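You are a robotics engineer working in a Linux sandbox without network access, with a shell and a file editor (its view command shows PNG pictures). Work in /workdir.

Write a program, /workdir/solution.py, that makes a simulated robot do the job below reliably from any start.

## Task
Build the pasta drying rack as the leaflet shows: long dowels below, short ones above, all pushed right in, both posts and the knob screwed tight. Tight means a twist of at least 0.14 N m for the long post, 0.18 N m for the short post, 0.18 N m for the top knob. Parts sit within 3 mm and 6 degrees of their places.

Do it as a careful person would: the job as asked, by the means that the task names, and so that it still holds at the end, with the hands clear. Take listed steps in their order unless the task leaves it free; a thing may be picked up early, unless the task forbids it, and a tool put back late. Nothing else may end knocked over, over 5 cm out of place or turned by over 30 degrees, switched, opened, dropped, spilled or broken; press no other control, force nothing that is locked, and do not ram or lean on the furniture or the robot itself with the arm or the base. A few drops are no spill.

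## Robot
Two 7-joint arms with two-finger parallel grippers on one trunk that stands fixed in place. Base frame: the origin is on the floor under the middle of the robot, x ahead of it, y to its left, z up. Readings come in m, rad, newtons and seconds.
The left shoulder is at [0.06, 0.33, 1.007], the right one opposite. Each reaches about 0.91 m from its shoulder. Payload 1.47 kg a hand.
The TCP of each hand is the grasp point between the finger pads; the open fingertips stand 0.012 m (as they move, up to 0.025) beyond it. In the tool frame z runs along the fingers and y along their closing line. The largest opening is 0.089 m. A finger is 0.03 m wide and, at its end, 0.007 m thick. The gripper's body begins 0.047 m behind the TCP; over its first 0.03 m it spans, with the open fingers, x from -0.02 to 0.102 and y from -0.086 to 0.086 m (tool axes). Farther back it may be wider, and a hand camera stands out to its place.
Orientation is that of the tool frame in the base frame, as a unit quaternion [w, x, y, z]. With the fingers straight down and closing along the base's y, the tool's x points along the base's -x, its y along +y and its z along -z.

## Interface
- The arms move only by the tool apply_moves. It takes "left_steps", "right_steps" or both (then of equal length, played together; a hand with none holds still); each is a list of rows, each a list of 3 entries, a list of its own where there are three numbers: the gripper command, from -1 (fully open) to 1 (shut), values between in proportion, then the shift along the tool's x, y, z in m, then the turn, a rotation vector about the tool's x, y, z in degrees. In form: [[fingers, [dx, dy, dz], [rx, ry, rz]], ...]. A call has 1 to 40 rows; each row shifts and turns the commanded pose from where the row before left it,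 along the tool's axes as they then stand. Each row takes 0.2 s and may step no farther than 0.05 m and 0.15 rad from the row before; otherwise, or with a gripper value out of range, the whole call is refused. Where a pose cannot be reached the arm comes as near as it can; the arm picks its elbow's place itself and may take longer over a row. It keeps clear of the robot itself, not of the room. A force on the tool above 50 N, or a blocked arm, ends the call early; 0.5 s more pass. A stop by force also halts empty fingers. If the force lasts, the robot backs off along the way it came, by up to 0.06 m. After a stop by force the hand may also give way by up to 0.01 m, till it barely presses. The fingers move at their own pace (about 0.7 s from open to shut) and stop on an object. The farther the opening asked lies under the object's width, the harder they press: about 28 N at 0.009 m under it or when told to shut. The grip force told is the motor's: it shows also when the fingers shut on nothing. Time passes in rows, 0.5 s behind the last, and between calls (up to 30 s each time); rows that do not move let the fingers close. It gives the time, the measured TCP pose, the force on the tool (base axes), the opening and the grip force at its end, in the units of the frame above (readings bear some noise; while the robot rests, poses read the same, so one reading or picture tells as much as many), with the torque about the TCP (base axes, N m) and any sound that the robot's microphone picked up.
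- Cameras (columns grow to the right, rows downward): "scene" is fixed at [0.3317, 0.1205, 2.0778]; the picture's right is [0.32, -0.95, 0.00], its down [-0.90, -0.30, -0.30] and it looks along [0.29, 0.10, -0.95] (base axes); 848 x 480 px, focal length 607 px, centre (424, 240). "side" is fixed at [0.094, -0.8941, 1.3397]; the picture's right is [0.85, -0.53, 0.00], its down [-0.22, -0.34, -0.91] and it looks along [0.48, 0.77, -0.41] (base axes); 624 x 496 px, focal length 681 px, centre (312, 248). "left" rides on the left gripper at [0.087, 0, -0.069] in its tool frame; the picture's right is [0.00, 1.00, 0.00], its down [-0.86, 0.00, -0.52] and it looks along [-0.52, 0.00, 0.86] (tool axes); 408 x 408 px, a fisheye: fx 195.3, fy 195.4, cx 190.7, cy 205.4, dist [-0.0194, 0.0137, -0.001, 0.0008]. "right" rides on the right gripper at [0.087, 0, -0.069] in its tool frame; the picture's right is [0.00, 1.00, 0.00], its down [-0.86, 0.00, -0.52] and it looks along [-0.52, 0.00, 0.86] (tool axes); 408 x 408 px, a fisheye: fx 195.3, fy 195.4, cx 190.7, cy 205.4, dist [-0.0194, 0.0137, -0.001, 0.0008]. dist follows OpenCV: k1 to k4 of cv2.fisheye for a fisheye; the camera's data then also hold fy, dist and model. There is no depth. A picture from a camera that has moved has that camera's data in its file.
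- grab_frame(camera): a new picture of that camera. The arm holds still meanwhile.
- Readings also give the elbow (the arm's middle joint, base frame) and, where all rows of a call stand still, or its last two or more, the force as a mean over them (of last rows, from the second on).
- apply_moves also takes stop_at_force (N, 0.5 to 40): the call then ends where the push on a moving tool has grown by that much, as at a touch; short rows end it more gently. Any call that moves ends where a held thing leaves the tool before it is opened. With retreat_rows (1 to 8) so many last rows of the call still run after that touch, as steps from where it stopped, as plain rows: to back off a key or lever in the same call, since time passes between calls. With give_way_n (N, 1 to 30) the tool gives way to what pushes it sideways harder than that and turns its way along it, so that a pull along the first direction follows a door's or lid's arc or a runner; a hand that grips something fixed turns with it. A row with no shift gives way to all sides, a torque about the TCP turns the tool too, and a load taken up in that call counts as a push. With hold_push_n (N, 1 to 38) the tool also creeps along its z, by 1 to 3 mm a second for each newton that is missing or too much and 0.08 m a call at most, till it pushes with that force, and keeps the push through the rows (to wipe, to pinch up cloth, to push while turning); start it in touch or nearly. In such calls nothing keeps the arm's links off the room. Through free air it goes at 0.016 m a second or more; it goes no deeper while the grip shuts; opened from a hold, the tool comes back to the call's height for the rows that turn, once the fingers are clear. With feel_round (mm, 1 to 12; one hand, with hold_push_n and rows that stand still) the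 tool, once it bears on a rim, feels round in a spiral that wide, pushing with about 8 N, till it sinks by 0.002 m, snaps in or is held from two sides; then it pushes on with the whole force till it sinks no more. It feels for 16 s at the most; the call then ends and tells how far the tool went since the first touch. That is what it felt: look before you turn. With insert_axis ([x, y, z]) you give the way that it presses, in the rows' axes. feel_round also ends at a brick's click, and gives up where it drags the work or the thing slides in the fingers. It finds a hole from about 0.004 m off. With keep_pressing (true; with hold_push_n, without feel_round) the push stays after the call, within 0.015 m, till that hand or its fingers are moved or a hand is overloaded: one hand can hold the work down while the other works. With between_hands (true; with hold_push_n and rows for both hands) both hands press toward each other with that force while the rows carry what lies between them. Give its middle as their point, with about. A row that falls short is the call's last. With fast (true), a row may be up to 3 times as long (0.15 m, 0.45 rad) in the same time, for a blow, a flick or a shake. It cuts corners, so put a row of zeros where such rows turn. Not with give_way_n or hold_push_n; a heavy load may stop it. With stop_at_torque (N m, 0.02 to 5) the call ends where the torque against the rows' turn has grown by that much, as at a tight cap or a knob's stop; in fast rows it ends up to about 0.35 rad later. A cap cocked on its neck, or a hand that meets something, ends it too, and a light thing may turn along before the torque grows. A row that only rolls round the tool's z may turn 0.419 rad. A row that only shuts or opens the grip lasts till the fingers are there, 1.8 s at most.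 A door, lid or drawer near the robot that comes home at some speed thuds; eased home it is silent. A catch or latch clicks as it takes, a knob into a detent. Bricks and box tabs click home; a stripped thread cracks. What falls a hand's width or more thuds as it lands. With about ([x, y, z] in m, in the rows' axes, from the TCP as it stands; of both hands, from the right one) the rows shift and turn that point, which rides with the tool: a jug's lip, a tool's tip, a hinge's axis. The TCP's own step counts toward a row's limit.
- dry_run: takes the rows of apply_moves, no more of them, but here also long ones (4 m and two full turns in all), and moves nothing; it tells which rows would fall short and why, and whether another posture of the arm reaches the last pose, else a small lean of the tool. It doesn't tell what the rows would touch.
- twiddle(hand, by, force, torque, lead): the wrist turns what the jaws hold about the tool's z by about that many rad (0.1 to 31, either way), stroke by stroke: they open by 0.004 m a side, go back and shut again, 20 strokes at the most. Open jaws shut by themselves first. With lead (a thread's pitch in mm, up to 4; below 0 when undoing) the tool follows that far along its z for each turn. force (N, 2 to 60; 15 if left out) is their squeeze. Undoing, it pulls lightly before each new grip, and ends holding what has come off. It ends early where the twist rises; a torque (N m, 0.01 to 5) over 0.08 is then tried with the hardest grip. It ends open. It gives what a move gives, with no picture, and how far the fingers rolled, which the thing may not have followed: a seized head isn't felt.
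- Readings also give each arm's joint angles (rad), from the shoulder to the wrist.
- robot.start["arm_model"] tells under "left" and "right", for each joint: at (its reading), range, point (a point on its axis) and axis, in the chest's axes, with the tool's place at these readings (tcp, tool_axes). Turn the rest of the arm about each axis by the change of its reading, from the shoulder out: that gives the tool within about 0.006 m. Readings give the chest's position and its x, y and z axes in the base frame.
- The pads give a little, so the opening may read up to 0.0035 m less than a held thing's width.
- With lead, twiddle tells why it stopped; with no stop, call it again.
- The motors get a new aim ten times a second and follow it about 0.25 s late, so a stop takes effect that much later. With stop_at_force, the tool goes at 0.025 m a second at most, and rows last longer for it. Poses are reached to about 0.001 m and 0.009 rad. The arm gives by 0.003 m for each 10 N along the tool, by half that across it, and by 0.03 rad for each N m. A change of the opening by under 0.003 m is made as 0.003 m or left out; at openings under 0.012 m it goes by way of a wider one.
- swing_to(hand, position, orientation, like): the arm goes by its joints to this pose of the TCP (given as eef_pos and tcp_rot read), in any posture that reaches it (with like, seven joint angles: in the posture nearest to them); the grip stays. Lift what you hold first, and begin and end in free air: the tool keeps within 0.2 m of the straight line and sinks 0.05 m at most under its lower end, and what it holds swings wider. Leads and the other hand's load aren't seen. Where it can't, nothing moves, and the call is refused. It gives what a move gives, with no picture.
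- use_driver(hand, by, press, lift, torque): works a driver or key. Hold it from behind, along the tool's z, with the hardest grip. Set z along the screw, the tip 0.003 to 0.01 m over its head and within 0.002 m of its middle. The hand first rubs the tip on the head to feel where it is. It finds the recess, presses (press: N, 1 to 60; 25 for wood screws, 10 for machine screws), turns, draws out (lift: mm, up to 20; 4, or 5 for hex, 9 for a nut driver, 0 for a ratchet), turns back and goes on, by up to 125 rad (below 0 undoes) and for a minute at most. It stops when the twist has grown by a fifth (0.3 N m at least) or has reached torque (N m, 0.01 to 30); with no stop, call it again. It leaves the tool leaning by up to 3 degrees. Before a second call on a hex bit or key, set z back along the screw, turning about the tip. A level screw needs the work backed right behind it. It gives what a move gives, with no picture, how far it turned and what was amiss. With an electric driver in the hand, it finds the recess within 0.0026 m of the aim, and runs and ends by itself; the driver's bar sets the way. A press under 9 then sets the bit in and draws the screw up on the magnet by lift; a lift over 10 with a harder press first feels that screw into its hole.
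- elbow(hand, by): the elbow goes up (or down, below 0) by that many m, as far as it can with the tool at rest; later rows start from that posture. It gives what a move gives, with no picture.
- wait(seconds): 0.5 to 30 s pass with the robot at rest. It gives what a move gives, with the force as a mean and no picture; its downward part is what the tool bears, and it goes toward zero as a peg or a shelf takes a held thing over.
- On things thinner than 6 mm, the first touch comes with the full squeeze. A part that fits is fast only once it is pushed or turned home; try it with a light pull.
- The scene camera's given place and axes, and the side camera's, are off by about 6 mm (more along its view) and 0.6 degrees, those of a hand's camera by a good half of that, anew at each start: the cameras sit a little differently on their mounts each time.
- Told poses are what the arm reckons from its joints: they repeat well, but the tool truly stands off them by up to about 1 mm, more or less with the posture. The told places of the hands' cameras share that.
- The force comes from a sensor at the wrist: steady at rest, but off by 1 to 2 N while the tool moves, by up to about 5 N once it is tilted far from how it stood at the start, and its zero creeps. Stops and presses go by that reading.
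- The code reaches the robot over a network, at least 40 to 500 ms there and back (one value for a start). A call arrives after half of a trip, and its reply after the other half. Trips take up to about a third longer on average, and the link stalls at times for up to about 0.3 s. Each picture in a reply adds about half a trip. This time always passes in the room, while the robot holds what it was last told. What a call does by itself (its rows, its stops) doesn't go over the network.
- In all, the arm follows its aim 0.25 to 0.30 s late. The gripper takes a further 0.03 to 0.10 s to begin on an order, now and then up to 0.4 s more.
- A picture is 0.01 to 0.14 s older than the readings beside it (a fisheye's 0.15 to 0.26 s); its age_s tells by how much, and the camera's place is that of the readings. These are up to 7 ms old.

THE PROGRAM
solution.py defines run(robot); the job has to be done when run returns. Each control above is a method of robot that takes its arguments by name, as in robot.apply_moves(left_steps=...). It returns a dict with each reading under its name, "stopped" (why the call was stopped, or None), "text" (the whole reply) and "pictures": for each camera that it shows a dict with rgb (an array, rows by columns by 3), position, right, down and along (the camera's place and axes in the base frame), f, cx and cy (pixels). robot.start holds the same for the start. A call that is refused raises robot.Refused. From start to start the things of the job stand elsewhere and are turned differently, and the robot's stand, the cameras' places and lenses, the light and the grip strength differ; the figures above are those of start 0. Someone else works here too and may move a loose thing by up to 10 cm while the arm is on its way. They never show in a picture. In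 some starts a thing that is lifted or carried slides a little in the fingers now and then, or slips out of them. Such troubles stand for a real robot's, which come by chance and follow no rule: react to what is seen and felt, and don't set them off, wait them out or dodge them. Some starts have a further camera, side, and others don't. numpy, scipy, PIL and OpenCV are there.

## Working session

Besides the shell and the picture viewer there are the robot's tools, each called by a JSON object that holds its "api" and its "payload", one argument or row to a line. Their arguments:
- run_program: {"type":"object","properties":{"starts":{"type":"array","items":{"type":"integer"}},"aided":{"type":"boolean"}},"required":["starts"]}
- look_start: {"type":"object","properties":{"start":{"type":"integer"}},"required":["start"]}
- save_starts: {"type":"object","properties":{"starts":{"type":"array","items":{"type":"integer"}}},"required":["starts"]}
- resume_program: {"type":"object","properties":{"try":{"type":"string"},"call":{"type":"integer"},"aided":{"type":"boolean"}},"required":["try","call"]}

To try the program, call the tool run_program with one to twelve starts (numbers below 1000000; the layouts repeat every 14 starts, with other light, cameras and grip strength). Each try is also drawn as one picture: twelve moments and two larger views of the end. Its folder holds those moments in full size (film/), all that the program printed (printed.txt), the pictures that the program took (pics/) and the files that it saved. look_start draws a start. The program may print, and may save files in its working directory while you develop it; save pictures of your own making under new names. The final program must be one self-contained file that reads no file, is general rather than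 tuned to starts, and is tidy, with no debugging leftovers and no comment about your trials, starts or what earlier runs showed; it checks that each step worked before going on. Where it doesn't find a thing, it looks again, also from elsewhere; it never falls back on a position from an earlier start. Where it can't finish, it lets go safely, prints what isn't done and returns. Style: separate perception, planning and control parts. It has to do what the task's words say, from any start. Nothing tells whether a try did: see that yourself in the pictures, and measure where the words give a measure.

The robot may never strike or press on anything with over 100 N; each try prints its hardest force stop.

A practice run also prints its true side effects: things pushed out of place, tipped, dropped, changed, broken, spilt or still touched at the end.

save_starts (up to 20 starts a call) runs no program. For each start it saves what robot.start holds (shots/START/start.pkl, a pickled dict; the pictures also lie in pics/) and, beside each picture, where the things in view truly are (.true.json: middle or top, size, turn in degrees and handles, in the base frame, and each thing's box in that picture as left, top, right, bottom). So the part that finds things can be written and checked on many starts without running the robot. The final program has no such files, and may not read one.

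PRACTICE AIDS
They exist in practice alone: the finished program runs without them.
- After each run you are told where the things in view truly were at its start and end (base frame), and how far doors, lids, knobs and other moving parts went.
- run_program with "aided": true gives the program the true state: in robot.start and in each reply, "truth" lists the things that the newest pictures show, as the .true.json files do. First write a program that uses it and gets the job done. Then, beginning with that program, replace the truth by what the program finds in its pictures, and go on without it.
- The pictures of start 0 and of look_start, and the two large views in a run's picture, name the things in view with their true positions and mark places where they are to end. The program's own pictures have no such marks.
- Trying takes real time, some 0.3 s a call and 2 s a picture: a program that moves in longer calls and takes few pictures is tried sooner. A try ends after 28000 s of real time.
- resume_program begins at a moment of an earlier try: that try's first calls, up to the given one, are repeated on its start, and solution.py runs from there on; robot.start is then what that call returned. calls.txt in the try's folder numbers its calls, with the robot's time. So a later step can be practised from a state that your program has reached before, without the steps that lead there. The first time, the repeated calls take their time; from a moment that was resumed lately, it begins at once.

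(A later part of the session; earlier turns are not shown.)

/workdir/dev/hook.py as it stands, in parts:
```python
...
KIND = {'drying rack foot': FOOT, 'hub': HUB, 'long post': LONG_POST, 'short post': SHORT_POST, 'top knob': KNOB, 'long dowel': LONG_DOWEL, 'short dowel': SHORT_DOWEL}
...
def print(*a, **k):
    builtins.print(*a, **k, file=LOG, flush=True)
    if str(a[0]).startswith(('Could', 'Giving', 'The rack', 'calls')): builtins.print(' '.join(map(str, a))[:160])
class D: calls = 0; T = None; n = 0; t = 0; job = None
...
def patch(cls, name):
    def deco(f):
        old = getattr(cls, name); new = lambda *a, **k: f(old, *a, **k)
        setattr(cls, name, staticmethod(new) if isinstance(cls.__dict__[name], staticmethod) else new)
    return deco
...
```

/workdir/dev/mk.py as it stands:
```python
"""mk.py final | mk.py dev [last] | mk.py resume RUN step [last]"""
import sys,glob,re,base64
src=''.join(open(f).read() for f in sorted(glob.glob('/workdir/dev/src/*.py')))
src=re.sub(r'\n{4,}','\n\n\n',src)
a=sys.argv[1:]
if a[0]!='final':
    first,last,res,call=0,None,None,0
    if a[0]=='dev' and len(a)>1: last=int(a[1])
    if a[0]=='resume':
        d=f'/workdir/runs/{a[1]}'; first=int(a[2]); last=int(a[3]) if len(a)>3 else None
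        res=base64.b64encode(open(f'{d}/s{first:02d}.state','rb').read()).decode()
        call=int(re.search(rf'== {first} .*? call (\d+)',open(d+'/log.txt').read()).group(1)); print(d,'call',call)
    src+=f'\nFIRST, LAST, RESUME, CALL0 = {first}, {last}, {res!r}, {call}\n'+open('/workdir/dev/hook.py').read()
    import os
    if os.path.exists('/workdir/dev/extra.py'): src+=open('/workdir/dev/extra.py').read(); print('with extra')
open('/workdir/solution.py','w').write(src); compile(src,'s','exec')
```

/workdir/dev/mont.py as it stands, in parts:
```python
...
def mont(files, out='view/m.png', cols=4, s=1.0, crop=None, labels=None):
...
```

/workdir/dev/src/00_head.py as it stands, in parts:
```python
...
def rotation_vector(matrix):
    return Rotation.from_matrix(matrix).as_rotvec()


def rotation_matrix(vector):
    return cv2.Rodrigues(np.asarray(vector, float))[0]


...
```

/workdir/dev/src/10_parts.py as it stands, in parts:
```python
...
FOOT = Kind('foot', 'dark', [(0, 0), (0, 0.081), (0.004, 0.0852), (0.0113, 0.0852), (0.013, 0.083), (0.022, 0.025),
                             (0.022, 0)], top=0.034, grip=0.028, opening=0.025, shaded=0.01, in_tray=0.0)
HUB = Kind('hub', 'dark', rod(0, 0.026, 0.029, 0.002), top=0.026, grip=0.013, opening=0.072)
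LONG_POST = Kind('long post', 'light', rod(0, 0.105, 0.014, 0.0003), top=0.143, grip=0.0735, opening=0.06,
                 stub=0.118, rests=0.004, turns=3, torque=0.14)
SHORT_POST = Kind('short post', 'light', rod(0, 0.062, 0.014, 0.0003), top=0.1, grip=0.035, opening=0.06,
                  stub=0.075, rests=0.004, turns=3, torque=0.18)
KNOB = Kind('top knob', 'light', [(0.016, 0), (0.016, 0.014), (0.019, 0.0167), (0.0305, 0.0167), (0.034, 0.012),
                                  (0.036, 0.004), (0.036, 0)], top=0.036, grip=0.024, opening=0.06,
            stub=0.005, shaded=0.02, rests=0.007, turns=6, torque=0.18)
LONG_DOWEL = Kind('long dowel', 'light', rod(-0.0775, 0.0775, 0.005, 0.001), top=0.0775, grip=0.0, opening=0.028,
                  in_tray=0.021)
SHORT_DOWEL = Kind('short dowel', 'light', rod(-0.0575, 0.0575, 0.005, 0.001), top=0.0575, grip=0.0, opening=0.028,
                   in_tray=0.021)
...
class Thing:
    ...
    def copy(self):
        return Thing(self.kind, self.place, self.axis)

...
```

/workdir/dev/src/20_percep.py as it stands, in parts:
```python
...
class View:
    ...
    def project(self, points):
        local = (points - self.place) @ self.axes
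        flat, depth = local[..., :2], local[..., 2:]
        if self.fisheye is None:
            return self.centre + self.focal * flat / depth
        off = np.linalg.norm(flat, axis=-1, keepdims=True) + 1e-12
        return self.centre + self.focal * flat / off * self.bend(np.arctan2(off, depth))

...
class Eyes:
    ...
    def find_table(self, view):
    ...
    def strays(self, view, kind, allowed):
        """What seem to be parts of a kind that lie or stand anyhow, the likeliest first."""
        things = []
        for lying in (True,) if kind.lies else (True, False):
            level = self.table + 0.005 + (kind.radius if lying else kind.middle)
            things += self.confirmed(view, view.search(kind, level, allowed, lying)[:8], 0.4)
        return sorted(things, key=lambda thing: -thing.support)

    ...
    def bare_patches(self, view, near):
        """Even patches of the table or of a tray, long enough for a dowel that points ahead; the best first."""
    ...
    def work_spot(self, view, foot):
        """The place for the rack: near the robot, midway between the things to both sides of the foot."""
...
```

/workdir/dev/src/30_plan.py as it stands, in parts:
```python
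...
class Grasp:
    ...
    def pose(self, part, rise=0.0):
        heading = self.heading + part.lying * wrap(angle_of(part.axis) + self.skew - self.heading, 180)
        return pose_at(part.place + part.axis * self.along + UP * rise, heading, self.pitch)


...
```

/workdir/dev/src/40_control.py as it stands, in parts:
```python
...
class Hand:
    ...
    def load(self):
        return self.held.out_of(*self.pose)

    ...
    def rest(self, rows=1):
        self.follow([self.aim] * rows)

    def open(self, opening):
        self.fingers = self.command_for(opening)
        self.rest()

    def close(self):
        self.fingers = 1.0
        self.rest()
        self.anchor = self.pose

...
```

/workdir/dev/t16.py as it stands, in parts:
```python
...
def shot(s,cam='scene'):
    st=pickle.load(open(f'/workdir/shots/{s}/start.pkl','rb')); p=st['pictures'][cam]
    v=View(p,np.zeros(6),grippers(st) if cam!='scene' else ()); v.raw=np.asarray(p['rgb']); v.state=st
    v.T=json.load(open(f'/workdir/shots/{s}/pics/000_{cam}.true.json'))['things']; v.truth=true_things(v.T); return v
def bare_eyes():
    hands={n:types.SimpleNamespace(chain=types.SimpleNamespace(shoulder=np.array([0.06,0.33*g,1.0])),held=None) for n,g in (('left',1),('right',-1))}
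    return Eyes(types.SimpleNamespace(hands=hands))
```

```bash
cd /workdir && sed -n 290,540p dev/src/20_percep.py; cat dev/t16.py
```

```text
            thing.support = close[owners == i].sum() / max(seen[i], 10 * len(views))
        if mount is not None:
            mount += step[shared:-1]
    return (spread @ moved)[-1]


class Eyes:
    """Finds and measures parts in pictures. It moves nothing."""

    def __init__(self, body):
        self.body = body
        self.mounts = {camera: np.zeros(6) for camera in ('scene', 'left', 'right')}
        self.table = TABLE_GUESS
        self.table_edge = None
        self.sweeps = {}

    def look(self, camera):
        picture = self.body.picture(camera)
        hands = self.body.hands.values() if camera in self.body.hands else []
        return View(picture, self.mounts[camera], [(*hand.pose, hand.width) for hand in hands])

    def find_table(self, view):
        green = cv2.morphologyEx(view.green.astype(np.uint8), cv2.MORPH_OPEN, np.ones((3, 3), np.uint8))
        count, labels, sizes, _ = cv2.connectedComponentsWithStats(green)
        if count < 2:
            raise Trouble('the table is not in view')
        pixels = np.argwhere(labels == 1 + np.argmax(sizes[1:, cv2.CC_STAT_AREA]))[:, ::-1]
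        corners = view.on_level(pixels, self.table)[:, :2].astype(np.float32)
        self.table_edge = cv2.approxPolyDP(cv2.convexHull(corners, clockwise=False), 0.004, True)[:, 0]

    def within_reach(self, places):
        """Which of the places lie on the table and near enough to a shoulder."""
        flat = places[..., :2]
        good = np.any([np.linalg.norm(flat - hand.chain.shoulder[:2], axis=-1) < 0.9
                       for hand in self.body.hands.values()], axis=0)
        for corner, following in zip(self.table_edge, np.roll(self.table_edge, -1, axis=0)):
            along = unit(following - corner)
            good &= (flat - corner) @ [-along[1], along[0]] > 0.025
        return good

    def near(self, centre, radius):
        """A test for places that are within reach and near a centre."""
        return lambda places: (np.linalg.norm((places - centre)[..., :2], axis=-1) < radius) & self.within_reach(places)

    @staticmethod
    def confirmed(view, guesses, least=0.5):
        """Fits guesses to the picture. Gives those that it bears out, each once; a dowel must have its length."""
        things = []
        for thing in guesses:
            fit([thing], [view], [on_its_level(thing)])
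            if thing.kind.lies:
                middle, length, whole = view.stretch(thing)
                if length > thing.kind.length + 0.015 or (whole and length < thing.kind.length - 0.015):
                    continue
                if whole:
                    thing.place = middle
                    fit([thing], [view], [on_its_level(thing)])
            if thing.support > least and all(separation(thing, other) > thing.kind.radius for other in things):
                things.append(thing)
        return things

    def as_laid_out(self, view, kind):
        """What seem to be parts of a kind, as they are laid out in their trays, the likeliest first."""
        level = self.table + kind.in_tray + kind.middle
        return self.confirmed(view, view.search(kind, level, self.within_reach, kind.lies))

    def locate(self, view, guess, radius, least=0.5):
        """The part of the guessed kind that is nearest to the guess, or None."""
        found = view.search(guess.kind, guess.centre[2], self.near(guess.centre, radius), guess.lying)[:5]
        found = self.confirmed(view, found, least)
        best = max([thing.support for thing in found], default=0)
        return min((thing for thing in found if thing.support > best - 0.2),
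                   key=lambda thing: np.linalg.norm(thing.centre - guess.centre), default=None)

    def track(self, view, guess, radius=0.13):
        """Like locate, for a part that most likely is still where it was."""
        found = self.confirmed(view, [guess.copy()], 0.7)
        found = found[0] if found else self.locate(view, guess, radius)
        return found and found.toward(guess.axis)

    def strays(self, view, kind, allowed):
        """What seem to be parts of a kind that lie or stand anyhow, the likeliest first."""
        things = []
        for lying in (True,) if kind.lies else (True, False):
            level = self.table + 0.005 + (kind.radius if lying else kind.middle)
            things += self.confirmed(view, view.search(kind, level, allowed, lying)[:8], 0.4)
        return sorted(things, key=lambda thing: -thing.support)

    def pin_down(self, views, guess):
        """Measures a stray part from several views; it may lie aslant, and on top of something. None if it is not there."""
        kind, things = guess.kind, []
        for view in views:
            for found in self.strays(view, kind, self.near(guess.centre, 0.06))[:2]:
                sight = (found.centre - view.place) / (found.centre - view.place)[2]
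                slopes = (-0.15, 0.0, 0.15) if found.lying else (0.0,)
                senses = (1, -1) if found.lying and kind.stub else (1,)
                for rise, slope, sense in product((-0.003, 0.006, 0.015), slopes, senses):
                    axis = unit(sense * found.axis + slope * UP)
                    things.append(Thing(kind, found.centre + rise * sight - axis * kind.middle, axis))
                    fit(things[-1:], views, [doubt((0.004, 0.004, 0.005), (0.05, 0.05, 0.05))])
            if any(thing.support > 0.8 for thing in things):
                break

        def merit(thing):
            stub = [thing.place + thing.axis * (kind.stub or kind.middle)]
            return thing.support + 0.3 * np.mean([view.sample(view.wood['light'], view.project(stub)) for view in views])

        return max((thing for thing in things if thing.support > 0.55), key=merit, default=None)

    def bare_patches(self, view, near):
        """Even patches of the table or of a tray, long enough for a dowel that points ahead; the best first."""
        def grid(x, y, z):
            return np.stack(np.meshgrid(x, y, z), -1).reshape(-1, 3)

        places = grid(WORK_X + np.arange(0.02, 0.13, 0.02), near[1] + np.arange(-0.4, 0.4, 0.01), self.table)
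        points = places[:, None] + grid(np.linspace(-0.08, 0.08, 33), np.linspace(-0.03, 0.03, 13), 0)
        colours = np.log(view.sample(view.rgb, view.project(points)) + 20)
        uneven = np.linalg.norm(colours - np.median(colours, axis=1, keepdims=True), axis=2)
        cost = np.percentile(uneven, 97, axis=1) + 0.5 * np.linalg.norm(places - near, axis=1)
        return [places[i] for i in np.argsort(cost) if self.within_reach(points[i]).all()]

    def uprights(self, views, table, allowed):
        """The posts and the knob, where they stand in their trays. From above they look alike, so all views count.
        A short post's outline nearly suits a long one too, so the longer part is favoured."""
        found, parts = [], []
        for kind in (LONG_POST, SHORT_POST, KNOB):
            for view in views:
                for thing in view.search(kind, table + kind.in_tray + kind.middle, allowed, False)[:1]:
                    fit([thing], views, [on_its_level(thing)])
                    found.append(thing)
        for thing in sorted(found, key=lambda each: -each.support - each.kind.length):
            if thing.support > 0.65 and all(thing.kind is not part.kind and separation(thing, part) > 0.02
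                                            for part in parts):
                parts.append(thing)
        return parts

    def calibrate(self, camera, views, foot, hub):
        """Measures how a hand camera sits and how high the table is, from several views of the parts round a hub.
        Gives these parts and the height."""
        def adjust(parts, reach):
            if not parts:
                raise Trouble(f'the {camera} camera sees no parts')
            return fit(parts, views, [doubt((0.02, 0.02, 0.0002))] * len(parts), reach, self.mounts[camera], 0.03)

        def closest(guess):
            return max(views, key=lambda view: view.shows(guess) - 4 * np.linalg.norm(view.place - guess.centre))

        parts = [self.locate(closest(guess), guess, 0.12) for guess in (foot, hub)]
        parts = [part for part in parts if part is not None]
        table = self.table + adjust(parts, 9)
        parts = [part for part in parts if part.support > 0.55] + self.uprights(views, table, self.near(hub.place, 0.3))
        table += adjust(parts, 4)
        self.sweeps[camera] = (views, parts)
        return parts, table

    def set_table(self, height):
        """Takes a height of the table that was felt, and measures the hand cameras' mounts again with it."""
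        self.table = height
        for camera, (views, parts) in self.sweeps.items():
            for part in parts:
                part.place[2] = height + part.kind.in_tray
            fit(parts, views, [doubt((0.02, 0.02, 0.0003))] * len(parts), 4, self.mounts[camera])
        self.sweeps = {}

    def work_spot(self, view, foot):
        """The place for the rack: near the robot, midway between the things to both sides of the foot."""
        x = np.linspace(WORK_X - 0.04, WORK_X + 0.08, 13)
        y = foot.place[1] + np.arange(-0.25, 0.25, 0.005)
        places = np.stack([*np.meshgrid(x, y), np.full((len(y), len(x)), self.table)], -1)
        free = (view.sample(view.green.astype(np.float32), view.project(places)) > 0.5) | (foot.distance(places) < 0.012)
        room = [np.abs(y[free.mean(axis=1) < 0.6] - each).min(initial=0.13) for each in y]
        return np.array([WORK_X, y[np.argmax(np.minimum(room, 0.13) - 0.2 * np.abs(y - foot.place[1]))], self.table])

    def rack_place(self, view, rack, by_stud=False):
        """Measures where the rack stands: by its uppermost part, or by its foot where that doesn't show."""
        view = view.without(hand.load for hand in self.body.hands.values() if hand.held)
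        rack = copy.copy(rack)

        def measure(index, spread):
            things = rack.things
            part = things.pop(index)
            in_line = [thing for thing in things
                       if thing.kind.wood == part.kind.wood or thing.centre[2] > part.centre[2] - 0.001]
            fit([part], [view.without(in_line)], [doubt((spread, spread, 0.0003))])
            if part.support > 0.6:
                rack.place = at_height(part.place, rack.place[2])
            return part.support > 0.6

        uppermost = len(rack.stack) - 1
        if not measure(uppermost, 0.003):
            if not measure(0, 0.01):
                foot = self.locate(view, rack.parts[0], 0.13, least=0.35)
                rack.place = rack.place if foot is None else foot.place
                if not measure(0, 0.003):
                    raise Trouble('the rack is not where it was')
            measure(uppermost, 0.001)
        stud = view.stud(rack.at(rack.top)) if by_stud else None
        return rack.place if stud is None else at_height(stud, rack.place[2])

    @staticmethod
    def on_top(view, rack, kind):
        """Whether a view from the side shows a new part of a kind on the rack."""
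        part = Thing(kind, rack.at(rack.rest_for(kind)))
        fit([part], [view], [doubt((0.002, 0.002, 0.004))])
        return part.support > 0.5

    @staticmethod
    def newest_dowel(views, rack):
        """Measures how the newest dowel sits. The first view is from above; any other also shows how it hangs."""
        tier = rack.tiers[-1]
        level, views = rack.spoke(tier, tier.spokes[-1]), [view.without([rack.hub(tier)]) for view in views]
        middle, length, _ = views[0].stretch(level)
        place = middle + level.axis * (length / 2 - tier.dowel.top - 0.002)
        free = 3 if len(views) > 1 else 1
        guesses = [Thing(tier.dowel, place - UP * sag * tier.dowel.top, unit(level.axis - UP * sag))
                   for sag in (np.arange(-0.03, 0.15, 0.03) if len(views) > 1 else [0])]
        for guess in guesses:
            fit([guess], views, [doubt((0.004, 0.003, 0.001 * free), (0, 0.01 * free, 0.03), tier.spokes[-1])], reach=4)
        return max(guesses, key=lambda guess: guess.support)

    @staticmethod
    def measure_load(views, hand):
        """Measures how the part in the hand sits, from above and from the side. Between the pads it can slide,
        and tilt about their closing line; either is believed only if it explains the pictures clearly better."""
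        closing, known = hand.pose[1][:, 1], hand.load
        heading, pad = angle_of(np.cross(UP, closing)), hand.place + hand.pose[1] @ PAD
        along, across = np.meshgrid(np.arange(-0.036, 0.037, 0.003), np.arange(-0.012, 0.013, 0.003))

        def slid(tilt):
            swivel = rotation_matrix(closing * np.radians(tilt))
            guess = Thing(known.kind, pad + swivel @ (known.place - pad), swivel @ known.axis)
            shifts = along.reshape(-1, 1) * guess.axis + across.reshape(-1, 1) * np.cross(closing, guess.axis)
            contrast, count = sum(view.contrast(guess, shifts) for view in views)
            scores = contrast / np.maximum(count, 0.7 * count.max() + 1)
            guess.place += shifts[np.argmax(scores)]
            return scores.max(), guess

        straight = slid(0)[1]
        tilted = [guess for _, guess in sorted(map(slid, range(-24, 25, 3)), key=lambda each: -each[0])[:3]]
        for guess in tilted:
            fit([guess], views[1:], [doubt((0.004, 0.001, 0.004), (0, 0.05, 0), heading)])
        for guess in [straight] + tilted:
            fit([guess], views, [doubt((0.004, 0.0005, 0.004), (0, 0.003, 0.005 * known.lying), heading)])
        fit([known], views, [doubt((0.002, 0.0005, 0.0007), (0, 0.003, 0.005 * known.lying), heading)])
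        if straight.support > known.support + 0.15 * (np.linalg.norm(straight.place - known.place) < 0.003):
            known = straight
        tilted = max(tilted, key=lambda each: each.support)
        return tilted if tilted.support > max(known.support, straight.support) + 0.12 else known


exec(open('/workdir/dev/t14.py').read().split("OLD=None")[0])
import os
def shot(s,cam='scene'):
    st=pickle.load(open(f'/workdir/shots/{s}/start.pkl','rb')); p=st['pictures'][cam]
    v=View(p,np.zeros(6),grippers(st) if cam!='scene' else ()); v.raw=np.asarray(p['rgb']); v.state=st
    v.T=json.load(open(f'/workdir/shots/{s}/pics/000_{cam}.true.json'))['things']; v.truth=true_things(v.T); return v
def bare_eyes():
    hands={n:types.SimpleNamespace(chain=types.SimpleNamespace(shoulder=np.array([0.06,0.33*g,1.0])),held=None) for n,g in (('left',1),('right',-1))}
    return Eyes(types.SimpleNamespace(hands=hands))
```

```bash
cd /workdir && head -60 dev/t14.py; cat dev/ed.py
```

```text
exec(open('/workdir/dev/tl.py').read())
import types,collections
np.set_printoptions(precision=1)
class H:
    def __init__(s,st,g,held): s.pose=g[:2]; s.held=held
    @property
    def load(s): return s.held.out_of(*s.pose)
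def eyes_for(v):
    G=grippers(v.state); hands={n:H(v.state,G[i],v.job['hands'][s]['held']) for i,(n,s) in enumerate((('left',1),('right',-1)))}
    for n,h in hands.items(): h.chain=types.SimpleNamespace(shoulder=np.array([0.06,0.33*(1 if n=='left' else -1),1.0]))
    e=Eyes(types.SimpleNamespace(hands=hands)); vars(e).update(v.job['eyes']); return e
def files(runs,by):
    for r in runs:
        for f in sorted(glob.glob(f'/workdir/runs/{r}_start*/v*.pkl')):
            d=pickle.load(open(f,'rb'))
            if d['by'][0] in by: yield f
OLD=None
if len(sys.argv)>2:
    import re,textwrap
    OLD=textwrap.dedent(re.search(r'    def rack_place.*?\n\n',open('/workdir/runs/033_start7/solution.py').read(),re.S).group(0))
if __name__=='__main__':
    res=collections.defaultdict(list)
    for f in files(sys.argv[1].split(','),('watch_rack','check_load','start_dowel')):
        try: v=loadv(f)
        except Exception as ex: continue
        r=v.job['job']['rack']
        if 'place' not in vars(r):
            vars(r).pop('top'); r.place=r.foot.place.copy(); r.stack=[(FOOT,0.0)]+[(k,z-r.place[2] if z>0.5 else z) for k,z in r.stack if k is not FOOT]
        if OLD: exec(OLD,globals()); Eyes.rack_place=rack_place
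        e=eyes_for(v); top=r.parts[-1]
        T=[t for t in v.truth if t.kind is top.kind and np.linalg.norm(t.place-top.place)<0.03]
        if not T: continue
        for stud in (False,True):
            try: p=(e.rack_place(v,r,stud)-T[0].place)[:2]*1000
            except Trouble: p=np.array([99,99.])
            res[(stud,len(r.stack),'/'.join(v.by))].append((np.linalg.norm(p),f[14:]))
    for k in sorted(res):
        a=np.array([x[0] for x in res[k]]); print(k,len(a),'med %.1f max %.1f'%(np.median(a),a.max()),[x[1] for x in res[k] if x[0]>2][:4])
import re
S='/workdir/dev/src/'
F={'head':S+'00_head.py','parts':S+'10_parts.py','percep':S+'20_percep.py','plan':S+'30_plan.py','control':S+'40_control.py','job':S+'50_job.py','hook':'/workdir/dev/hook.py'}
def sub(f,a,b,n=1):
    f=F[f]; s=open(f).read(); assert s.count(a)>=1,(f,a); assert n==0 or s.count(a)==n,(f,a,s.count(a)); open(f,'w').write(s.replace(a,b))
def method(f,name,new):
    """replace a def (with its decorators) by new text"""
    f=F[f]; s=open(f).read()
    m=list(re.finditer(rf'^( *)((?:@\w+\n *)*)(?:def|class) {name}\b',s,re.M)); assert len(m)==1,(name,len(m)); m=m[0]
    ind=len(m.group(1)); end=re.compile(rf'\n+(?=^ {{0,{ind}}}\S)|\n*\Z',re.M).search(s,m.end()).start()
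    if new=='': s=s[:m.start()]+s[end:].lstrip('\n')
    else: s=s[:m.start()]+new.strip('\n')+s[end:]
    open(f,'w').write(s)
```

```bash
cd /workdir && cat dev/tl.py | head -50; cat > dev/t20.py <<'EOF'
exec(open('/workdir/dev/t16.py').read())
import time
from mont import mont
ims=[]
for s in (24,42,56,33):
    v=shot(s); e=bare_eyes(); e.find_table(v)
    t=time.time(); out=[]
    im=v.raw.copy()
    foot=[x for x in v.truth if x.kind is FOOT][0]
    spot=e.work_spot(v,foot)
    for side in (1,-1):
        P=e.bare_patches(v,spot+[0.05,0.2*side,0])
        for i,p in enumerate(P[:3]):
            a,b=v.project(np.array([p-[0.08,0,0],p+[0.08,0,0]])).astype(int); cv2.line(im,tuple(a),tuple(b),(255,0,0) if i==0 else (255,0,255),1)
    print(s,'patch %.1f'%(time.time()-t),spot*1000)
    for k in (LONG_POST,SHORT_POST,KNOB,HUB,LONG_DOWEL,SHORT_DOWEL):
        t=time.time(); r=e.strays(v,k,e.within_reach); print('  ',k.name,'%.1f s'%(time.time()-t),[(np.round(x.centre*1000).astype(int).tolist(),int(x.lying),round(x.support,2)) for x in r[:3]],len(r))
    ims.append(im)
mont(ims,cols=2,s=1)
EOF
cd dev && python t20.py
```

```text
import pickle,json,glob,time,sys,io
sys.path.insert(0,'/workdir/dev')
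from mont import mont
for f in ('00_head','10_parts','20_percep','30_plan'): exec(compile(open(f'/workdir/dev/src/{f}.py').read(),f,'exec'))
np.set_printoptions(precision=2,suppress=True,linewidth=200)
KIND={'drying rack foot':FOOT,'hub':HUB,'long post':LONG_POST,'short post':SHORT_POST,'top knob':KNOB,'long dowel':LONG_DOWEL,'short dowel':SHORT_DOWEL}
class U(pickle.Unpickler):
    def persistent_load(s, n): return {**{k.name: k for k in KIT}, 'Thing': Thing, 'Tier': Tier, 'Rack': Rack}[n]
def true_things(T):
    out=[]
    for t in T or []:
        k=KIND.get(t['name'])
        if k is None: continue
        c=np.array(t['centre'])
        if k.lies: out.append(Thing(k,c,bearing(t['yaw']+90)))
        else: out.append(Thing(k,at_height(c,t['foot_top_z'][0])))
    return out
def grippers(st):
    out=[]
    for h in ('left','right'):
        w,x,y,z=st[h+'_tcp_rot']; out.append((np.array(st[h+'_eef_pos']),Rotation.from_quat([x,y,z,w]).as_matrix(),st[h+'_grip_width']))
    return out
def loadv(f,mount=None):
    d=pickle.load(open(f,'rb')); p=d['pic']; fish=p.get('model')=='fisheye'
    if p['rgb'].ndim<3: p['rgb']=cv2.imdecode(p['rgb'],cv2.IMREAD_COLOR)
    job=U(io.BytesIO(d['job'])).load() if 'job' in d else None
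    if mount is None: mount=job['eyes']['mounts'][d['camera']].copy() if job else np.zeros(6)
    v=View(p,mount,grippers(d['state']) if fish else ()); v.raw=p['rgb']; v.state=d['state']; v.truth=true_things(d['truth']); v.T=d['truth']; v.job=job; v.camera=d.get('camera'); v.by=d.get('by'); return v
def V(run,start,n,mount=None): return loadv(f'/workdir/runs/{int(run):03d}_start{start}/v{n:03d}.pkl',mount)
def draw(v,things,s=2,crop=None,mask=True):
    im=v.raw.astype(np.float32).copy()
    if mask: im[v.free<1]=im[v.free<1]*0.6+[0,0,70]
    im=cv2.resize(im.astype(np.uint8),None,fx=s,fy=s,interpolation=cv2.INTER_CUBIC)
    for t in things:
        p,a,o,f=v.edges(t,2)
        if len(p)==0: continue
        for u,ok in zip((v.project(p)+0.5)*s-0.5,f): cv2.circle(im,(int(round(u[0])),int(round(u[1]))),1,(0,255,0) if ok else (255,0,0),-1)
    if crop: im=im[int(crop[1]*s):int(crop[3]*s),int(crop[0]*s):int(crop[2]*s)]
    return im
def classes(v): return (np.dstack([v.wood['dark']+v.wood['light'],v.wood['light']+0.3*v.green,0.4*(v.free<1)])*255).clip(0,255).astype(np.uint8)
24 patch 0.2 [595. -10. 740.]
   long post 0.7 s [([802, 205, 798], 0, np.float64(0.87)), ([845, -240, 798], 0, np.float64(0.67)), ([752, -206, 798], 0, np.float64(0.48))] 5
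   short post 0.7 s [([805, 207, 776], 0, np.float64(1.0)), ([845, -241, 776], 0, np.float64(0.94)), ([753, -221, 776], 0, np.float64(0.68))] 7
   top knob 0.7 s [([801, 211, 762], 1, np.float64(1.0)), ([805, 207, 771], 0, np.float64(1.0)), ([754, -229, 771], 0, np.float64(1.0))] 13
   hub 0.9 s [([658, -211, 758], 0, np.float64(1.0)), ([613, 196, 758], 0, np.float64(0.99)), ([660, -204, 774], 1, np.float64(0.64))] 10
   long dowel 0.7 s [([674, 346, 750], 1, np.float64(1.0)), ([673, 305, 750], 1, np.float64(1.0)), ([674, 264, 750], 1, np.float64(0.98))] 4
   short dowel 0.7 s [([695, -413, 750], 1, np.float64(1.0)), ([711, -291, 750], 1, np.float64(1.0)), ([704, -331, 750], 1, np.float64(1.0))] 4
42 patch 0.1 [595. 190. 740.]
   long post 0.9 s [([803, 416, 797], 0, np.float64(0.97)), ([829, 446, 759], 1, np.float64(0.63)), ([849, 15, 798], 0, np.float64(0.62))] 8
   short post 0.9 s [([849, 15, 776], 0, np.float64(0.92)), ([825, 442, 759], 1, np.float64(0.77)), ([803, 416, 776], 0, np.float64(0.77))] 6
   top knob 0.9 s [([758, 6, 771], 0, np.float64(1.0)), ([834, 453, 771], 0, np.float64(0.96)), ([702, -187, 762], 1, np.float64(0.92))] 12
   hub 1.1 s [([615, 415, 758], 0, np.float64(0.96)), ([662, 0, 758], 0, np.float64(0.91)), ([615, 412, 774], 1, np.float64(0.73))] 7
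   long dowel 1.1 s [([685, 608, 750], 1, np.float64(1.0)), ([683, 526, 750], 1, np.float64(1.0)), ([682, 485, 750], 1, np.float64(0.98))] 4
   short dowel 1.4 s [([739, -98, 750], 1, np.float64(1.0)), ([734, -57, 750], 1, np.float64(1.0)), ([746, -178, 750], 1, np.float64(1.0))] 4
56 patch 0.2 [595. 190. 740.]
   long post 1.1 s [([797, 420, 797], 0, np.float64(0.9)), ([834, 23, 797], 0, np.float64(0.6)), ([825, 449, 759], 1, np.float64(0.57))] 9
   short post 1.1 s [([835, 23, 776], 0, np.float64(0.89)), ([819, 443, 759], 1, np.float64(0.74)), ([815, 439, 776], 0, np.float64(0.72))] 6
   top knob 1.1 s [([745, 15, 771], 0, np.float64(1.0)), ([792, 421, 762], 1, np.float64(0.92)), ([691, -136, 762], 1, np.float64(0.92))] 14
   hub 1.3 s [([651, 10, 758], 0, np.float64(0.93)), ([611, 419, 774], 1, np.float64(0.77)), ([616, 432, 758], 0, np.float64(0.7))] 7
   long dowel 0.8 s [] 0
   short dowel 0.8 s [([731, -167, 750], 1, np.float64(1.0)), ([728, -127, 750], 1, np.float64(1.0)), ([724, -87, 750], 1, np.float64(1.0))] 4
33 patch 0.2 [595. 186. 740.]
   long post 1.1 s [([798, 388, 798], 0, np.float64(0.92)), ([796, -12, 797], 0, np.float64(0.7)), ([700, -9, 798], 0, np.float64(0.65))] 4
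   short post 1.0 s [([796, -12, 776], 0, np.float64(0.96)), ([799, 389, 776], 0, np.float64(0.91)), ([704, -15, 776], 0, np.float64(0.77))] 5
   top knob 0.8 s [([796, -9, 762], 1, np.float64(1.0)), ([706, -17, 771], 0, np.float64(1.0)), ([795, 391, 762], 1, np.float64(0.92))] 11
   hub 1.3 s [([615, 407, 758], 0, np.float64(0.96)), ([610, -19, 758], 0, np.float64(0.77)), ([614, 402, 774], 1, np.float64(0.6))] 10
   long dowel 1.2 s [([682, 468, 750], 1, np.float64(1.0)), ([692, 548, 750], 1, np.float64(1.0)), ([687, 508, 750], 1, np.float64(1.0))] 4
   short dowel 1.0 s [([675, -82, 750], 1, np.float64(1.0)), ([677, -123, 750], 1, np.float64(1.0)), ([682, -203, 750], 1, np.float64(1.0))] 4Traceback (most recent call last):
  File "/workdir/dev/t20.py", line 19, in <module>
    mont(ims,cols=2,s=1)
    ~~~~^^^^^^^^^^^^^^^^
  File "/workdir/dev/mont.py", line 18, in mont
    M.save(out)
    ~~~~~~^^^^^
    fp = builtins.open(filename, "w+b")
FileNotFoundError: [Errno 2] No such file or directory: 'view/m.png'
```

```bash
cd /workdir && awk 'length>120{print FILENAME": "FNR": "length}' dev/src/*.py; python dev/mk.py dev
```

```text
dev/src/20_percep.py: 130: 121
dev/src/20_percep.py: 153: 121
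dev/src/20_percep.py: 161: 124
dev/src/20_percep.py: 188: 121
dev/src/20_percep.py: 379: 124
dev/src/20_percep.py: 395: 121
dev/src/20_percep.py: 459: 121
dev/src/30_plan.py: 79: 122
dev/src/40_control.py: 200: 127
dev/src/40_control.py: 222: 123
dev/src/40_control.py: 225: 121
dev/src/50_job.py: 243: 121
dev/src/50_job.py: 619: 124
```

{"api": "run_program", "payload": {
  "starts": [7,18,61],
  "aided": true
}}

```text
start 7: the program ran to its end; ended at 1877 s after 1179 calls; force stops 0; side effects: none; picture: runs/045_start7/film.png
truly, at the start (base frame, m): drying rack foot middle [0.677, 0.011, 0.757], turned 163.0 degrees; hub middle [0.649, 0.206, 0.758], turned -90.0 degrees; long dowel middle [0.709, 0.271, 0.761], turned -90.0 degrees; long dowel middle [0.709, 0.311, 0.761], turned -90.0 degrees; long dowel middle [0.71, 0.351, 0.761], turned -90.0 degrees; long dowel middle [0.71, 0.391, 0.761], turned -90.0 degrees; hub middle [0.67, -0.188, 0.758], turned -100.0 degrees; short dowel middle [0.718, -0.263, 0.761], turned -100.0 degrees; short dowel middle [0.711, -0.302, 0.761], turned -100.0 degrees; short dowel middle [0.705, -0.342, 0.761], turned -100.0 degrees; short dowel middle [0.698, -0.381, 0.761], turned -100.0 degrees; long post middle [0.834, 0.211, 0.816], turned -90.0 degrees; short post middle [0.852, -0.225, 0.795], turned -100.0 degrees; top knob middle [0.763, -0.21, 0.763], turned -100.0 degrees; juice glass middle [0.6, 0.8, 0.945], turned -90.0 degrees
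truly, at the end (base frame, m): drying rack foot middle [0.604, 0.009, 0.757], turned 159.0 degrees; hub middle [0.605, 0.009, 0.88], turned 130.0 degrees; long dowel middle [0.672, 0.066, 0.877], turned 131.0 degrees; long dowel middle [0.661, -0.059, 0.878], turned 39.0 degrees; long dowel middle [0.538, -0.049, 0.878], turned -48.0 degrees; long dowel middle [0.55, 0.079, 0.879], turned -142.0 degrees; hub middle [0.604, 0.009, 0.968], turned -7.0 degrees; short dowel middle [0.672, 0.001, 0.968], turned 83.0 degrees; short dowel middle [0.613, 0.077, 0.968], turned 173.0 degrees; short dowel middle [0.537, 0.016, 0.969], turned -95.0 degrees; short dowel middle [0.596, -0.058, 0.968], turned -7.0 degrees; long post middle [0.604, 0.009, 0.834], turned -125.0 degrees; short post middle [0.604, 0.009, 0.943], turned -74.0 degrees; top knob middle [0.604, 0.009, 0.999], turned -115.0 degrees; juice glass middle [0.6, 0.8, 0.945], turned -90.0 degrees
The rack is built.
calls 1179 t 1876.9

start 18: the program ran to its end; ended at 1344 s after 1138 calls; force stops 0; side effects: none; picture: runs/045_start18/film.png
truly, at the start (base frame, m): drying rack foot middle [0.709, 0.187, 0.757], turned 137.0 degrees; hub middle [0.624, 0.386, 0.758], turned -93.0 degrees; long dowel middle [0.688, 0.448, 0.761], turned -93.0 degrees; long dowel middle [0.69, 0.488, 0.761], turned -93.0 degrees; long dowel middle [0.693, 0.528, 0.761], turned -93.0 degrees; long dowel middle [0.695, 0.568, 0.761], turned -93.0 degrees; hub middle [0.619, -0.006, 0.758], turned -90.0 degrees; short dowel middle [0.678, -0.072, 0.761], turned -90.0 degrees; short dowel middle [0.678, -0.112, 0.761], turned -90.0 degrees; short dowel middle [0.678, -0.152, 0.761], turned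 -90.0 degrees; short dowel middle [0.677, -0.192, 0.761], turned -90.0 degrees; long post middle [0.809, 0.381, 0.816], turned -93.0 degrees; short post middle [0.804, -0.013, 0.795], turned -90.0 degrees; top knob middle [0.714, -0.012, 0.763], turned -90.0 degrees; grey rack tray middle [0.703, -0.097, 0.749], turned -90.0 degrees
truly, at the end (base frame, m): drying rack foot middle [0.604, 0.177, 0.757], turned 137.0 degrees; hub middle [0.604, 0.177, 0.88], turned 131.0 degrees; long dowel middle [0.67, 0.236, 0.878], turned 132.0 degrees; long dowel middle [0.662, 0.111, 0.878], turned 42.0 degrees; long dowel middle [0.538, 0.118, 0.878], turned -48.0 degrees; long dowel middle [0.548, 0.245, 0.88], turned -141.0 degrees; hub middle [0.604, 0.177, 0.968], turned -3.0 degrees; short dowel middle [0.672, 0.174, 0.967], turned 87.0 degrees; short dowel middle [0.606, 0.245, 0.967], turned 178.0 degrees; short dowel middle [0.536, 0.18, 0.968], turned -93.0 degrees; short dowel middle [0.601, 0.109, 0.967], turned -2.0 degrees; long post middle [0.604, 0.177, 0.834], turned -138.0 degrees; short post middle [0.604, 0.177, 0.943], turned -93.0 degrees; top knob middle [0.604, 0.177, 0.999], turned -133.0 degrees
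truly, parts that move: white pizza box left side turns from 90 (shut) to 0 (open) degrees: 0 at the start, 0 to 0 on the way, 0 at the end; white pizza box left front ear turns from 90 (shut) to 0 (open) degrees: -0 at the start, -0 to -0 on the way, -0 at the end
The rack is built.
calls 1138 t 1344.2

start 61: the program ran to its end; ended at 1632 s after 1195 calls; force stops 0; side effects: none; picture: runs/045_start61/film.png
truly, at the start (base frame, m): drying rack foot middle [0.687, 0.186, 0.757], turned -92.0 degrees; hub middle [0.613, 0.412, 0.758], turned -98.0 degrees; long dowel middle [0.681, 0.468, 0.761], turned -98.0 degrees; long dowel middle [0.687, 0.508, 0.761], turned -98.0 degrees; long dowel middle [0.692, 0.547, 0.761], turned -98.0 degrees; long dowel middle [0.698, 0.587, 0.761], turned -98.0 degrees; hub middle [0.608, -0.013, 0.758], turned -87.0 degrees; short dowel middle [0.671, -0.075, 0.761], turned -87.0 degrees; short dowel middle [0.673, -0.115, 0.761], turned -87.0 degrees; short dowel middle [0.675, -0.155, 0.761], turned -87.0 degrees; short dowel middle [0.677, -0.195, 0.761], turned -87.0 degrees; long post middle [0.797, 0.391, 0.816], turned -98.0 degrees; short post middle [0.793, -0.009, 0.795], turned -87.0 degrees; top knob middle [0.703, -0.013, 0.763], turned -87.0 degrees; blue rack tray middle [0.709, 0.489, 0.749], turned -98.0 degrees
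truly, at the end (base frame, m): drying rack foot middle [0.613, 0.192, 0.757], turned -102.0 degrees; hub middle [0.613, 0.192, 0.88], turned 123.0 degrees; long dowel middle [0.686, 0.241, 0.877], turned 125.0 degrees; long dowel middle [0.661, 0.118, 0.878], turned 33.0 degrees; long dowel middle [0.539, 0.144, 0.878], turned -57.0 degrees; long dowel middle [0.565, 0.266, 0.878], turned -147.0 degrees; hub middle [0.613, 0.192, 0.968], turned -12.0 degrees; short dowel middle [0.679, 0.177, 0.967], turned 77.0 degrees; short dowel middle [0.627, 0.259, 0.968], turned 168.0 degrees; short dowel middle [0.546, 0.206, 0.969], turned -102.0 degrees; short dowel middle [0.6, 0.125, 0.968], turned -10.0 degrees; long post middle [0.613, 0.192, 0.834], turned -155.0 degrees; short post middle [0.613, 0.192, 0.943], turned -97.0 degrees; top knob middle [0.613, 0.192, 0.999], turned -117.0 degrees
The rack is built.
calls 1195 t 1632.2
```

```bash
cd /workdir && rm -rf dev/src_045 && cp -r dev/src dev/src_045 && for s in 7 18 61; do echo "--- $s"; grep -E "twist|stagger [-0-9]|DRAW|grasp|Could|refused|!" runs/045_start$s/log.txt | cut -c1-170 | tr -s ' ' | tr '\n' ';' | cut -c1-1500; echo; grep -E "OUT" runs/045_start$s/log.txt | tr -s ' ' | sed 's/ tilt.*//' | tr '\n' ';'; echo; done
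```

```text
--- 7
 twist 0.36 [ 2.8 -1.2 11.9] q7 -0.81; twist 0.39 [ 2.3 -1.2 13.9] q7 -1.12; stagger 7.4; stagger 3.5; twist 0.39 [-1. 3.7 13.8] q7 1.04;

 OUT 0.8 true 0.3; OUT -0.1 true 0.3; OUT 0.9 true 0.5; OUT -0.2 true -0.3; OUT 10.2 true 9.0; OUT 10.4 sag 2.9 true 9.0; OUT 1.1 true 1.0; OUT 0.7 true -0.2; OUT -0.0 true 0.5; OUT -0.3 true 0.1; OUT 5.8 true 5.0; OUT 5.7 sag -2.2 true 5.0; OUT 0.7 true 0.1; OUT 0.2 true 0.1; OUT 0.3 true 0.2;
--- 18
 twist 0.35 [-2.5 -0.9 15.1] q7 -0.70; twist 0.33 [ 1. -2.4 13. ] q7 -1.48; stagger 4.9; twist 0.40 [-0.8 1.5 14.6] q7 1.97;

 OUT -0.3 true -0.0; OUT 0.2 true -0.2; OUT -0.6 true 0.1; OUT 3.7 true 3.2; OUT 3.7 sag 2.4 true 3.2; OUT -0.1 true 0.2; OUT -0.1 true 0.8; OUT 0.1 true -0.3; OUT 0.6 true 0.4; OUT 0.2 true 0.4; OUT 0.4 true 0.4;
--- 61
 twist 0.36 [ 1.4 -0.4 11.7] q7 -1.11; twist 0.39 [ 1.7 -1.3 13.9] q7 -1.19; stagger 11.8; stagger 2.0; stagger 4.0; twist 0.40 [-0.3 0.7 15. ] q7 1.86;

 OUT -0.1 true -0.0; OUT 0.9 true 0.0; OUT 0.2 true 0.3; OUT 0.6 true 0.3; OUT 0.4 true 0.2; OUT 0.4 true 0.0; OUT 1.1 true -0.5; OUT 6.5 true 4.2; OUT 6.1 sag -1.9 true 4.2; OUT 1.7 true 0.2; OUT 1.6 sag 0.9 true 0.2; OUT 0.5 true -0.9;
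```

```bash
cd /workdir && cat > dev/extra.py <<'EOF'

DROPS = {2: 1, 4: 1, 6: 1, 14: 1, 16: 1, 18: 1, 27: 1}
@patch(Hand, 'travel')
def _(old, h, place, axes, *a, **k):
    if h.held is not None and DROPS.get(D.step):
        DROPS[D.step] -= 1
        rng = np.random.default_rng(int(abs(h.body.robot.start['left_eef_pos'][0]) * 1e4) + D.step)
        share = rng.uniform(0, 0.9)
        old(h, h.place + share * (place - h.place), h.pose[1] @ rotation_matrix(share * rotation_vector(h.pose[1].T @ axes)))
        print('    INJECT drop at', h.load.centre * 1000, 'share %.1f' % share)
        h.open(h.width + 0.012); h.rest(3); h.close()
        h.body.robot.grab_frame(camera='scene'); k_ = h.held.kind
        print('    now', [(np.round(np.array(t['centre']) * 1000).astype(int).tolist(), t['tilt'], round(t['yaw'])) for t in D.T or [] if KIND.get(t['name']) is k_])
    return old(h, place, axes, *a, **k)
EOF
python dev/mk.py dev 8
```

```text
with extra
```

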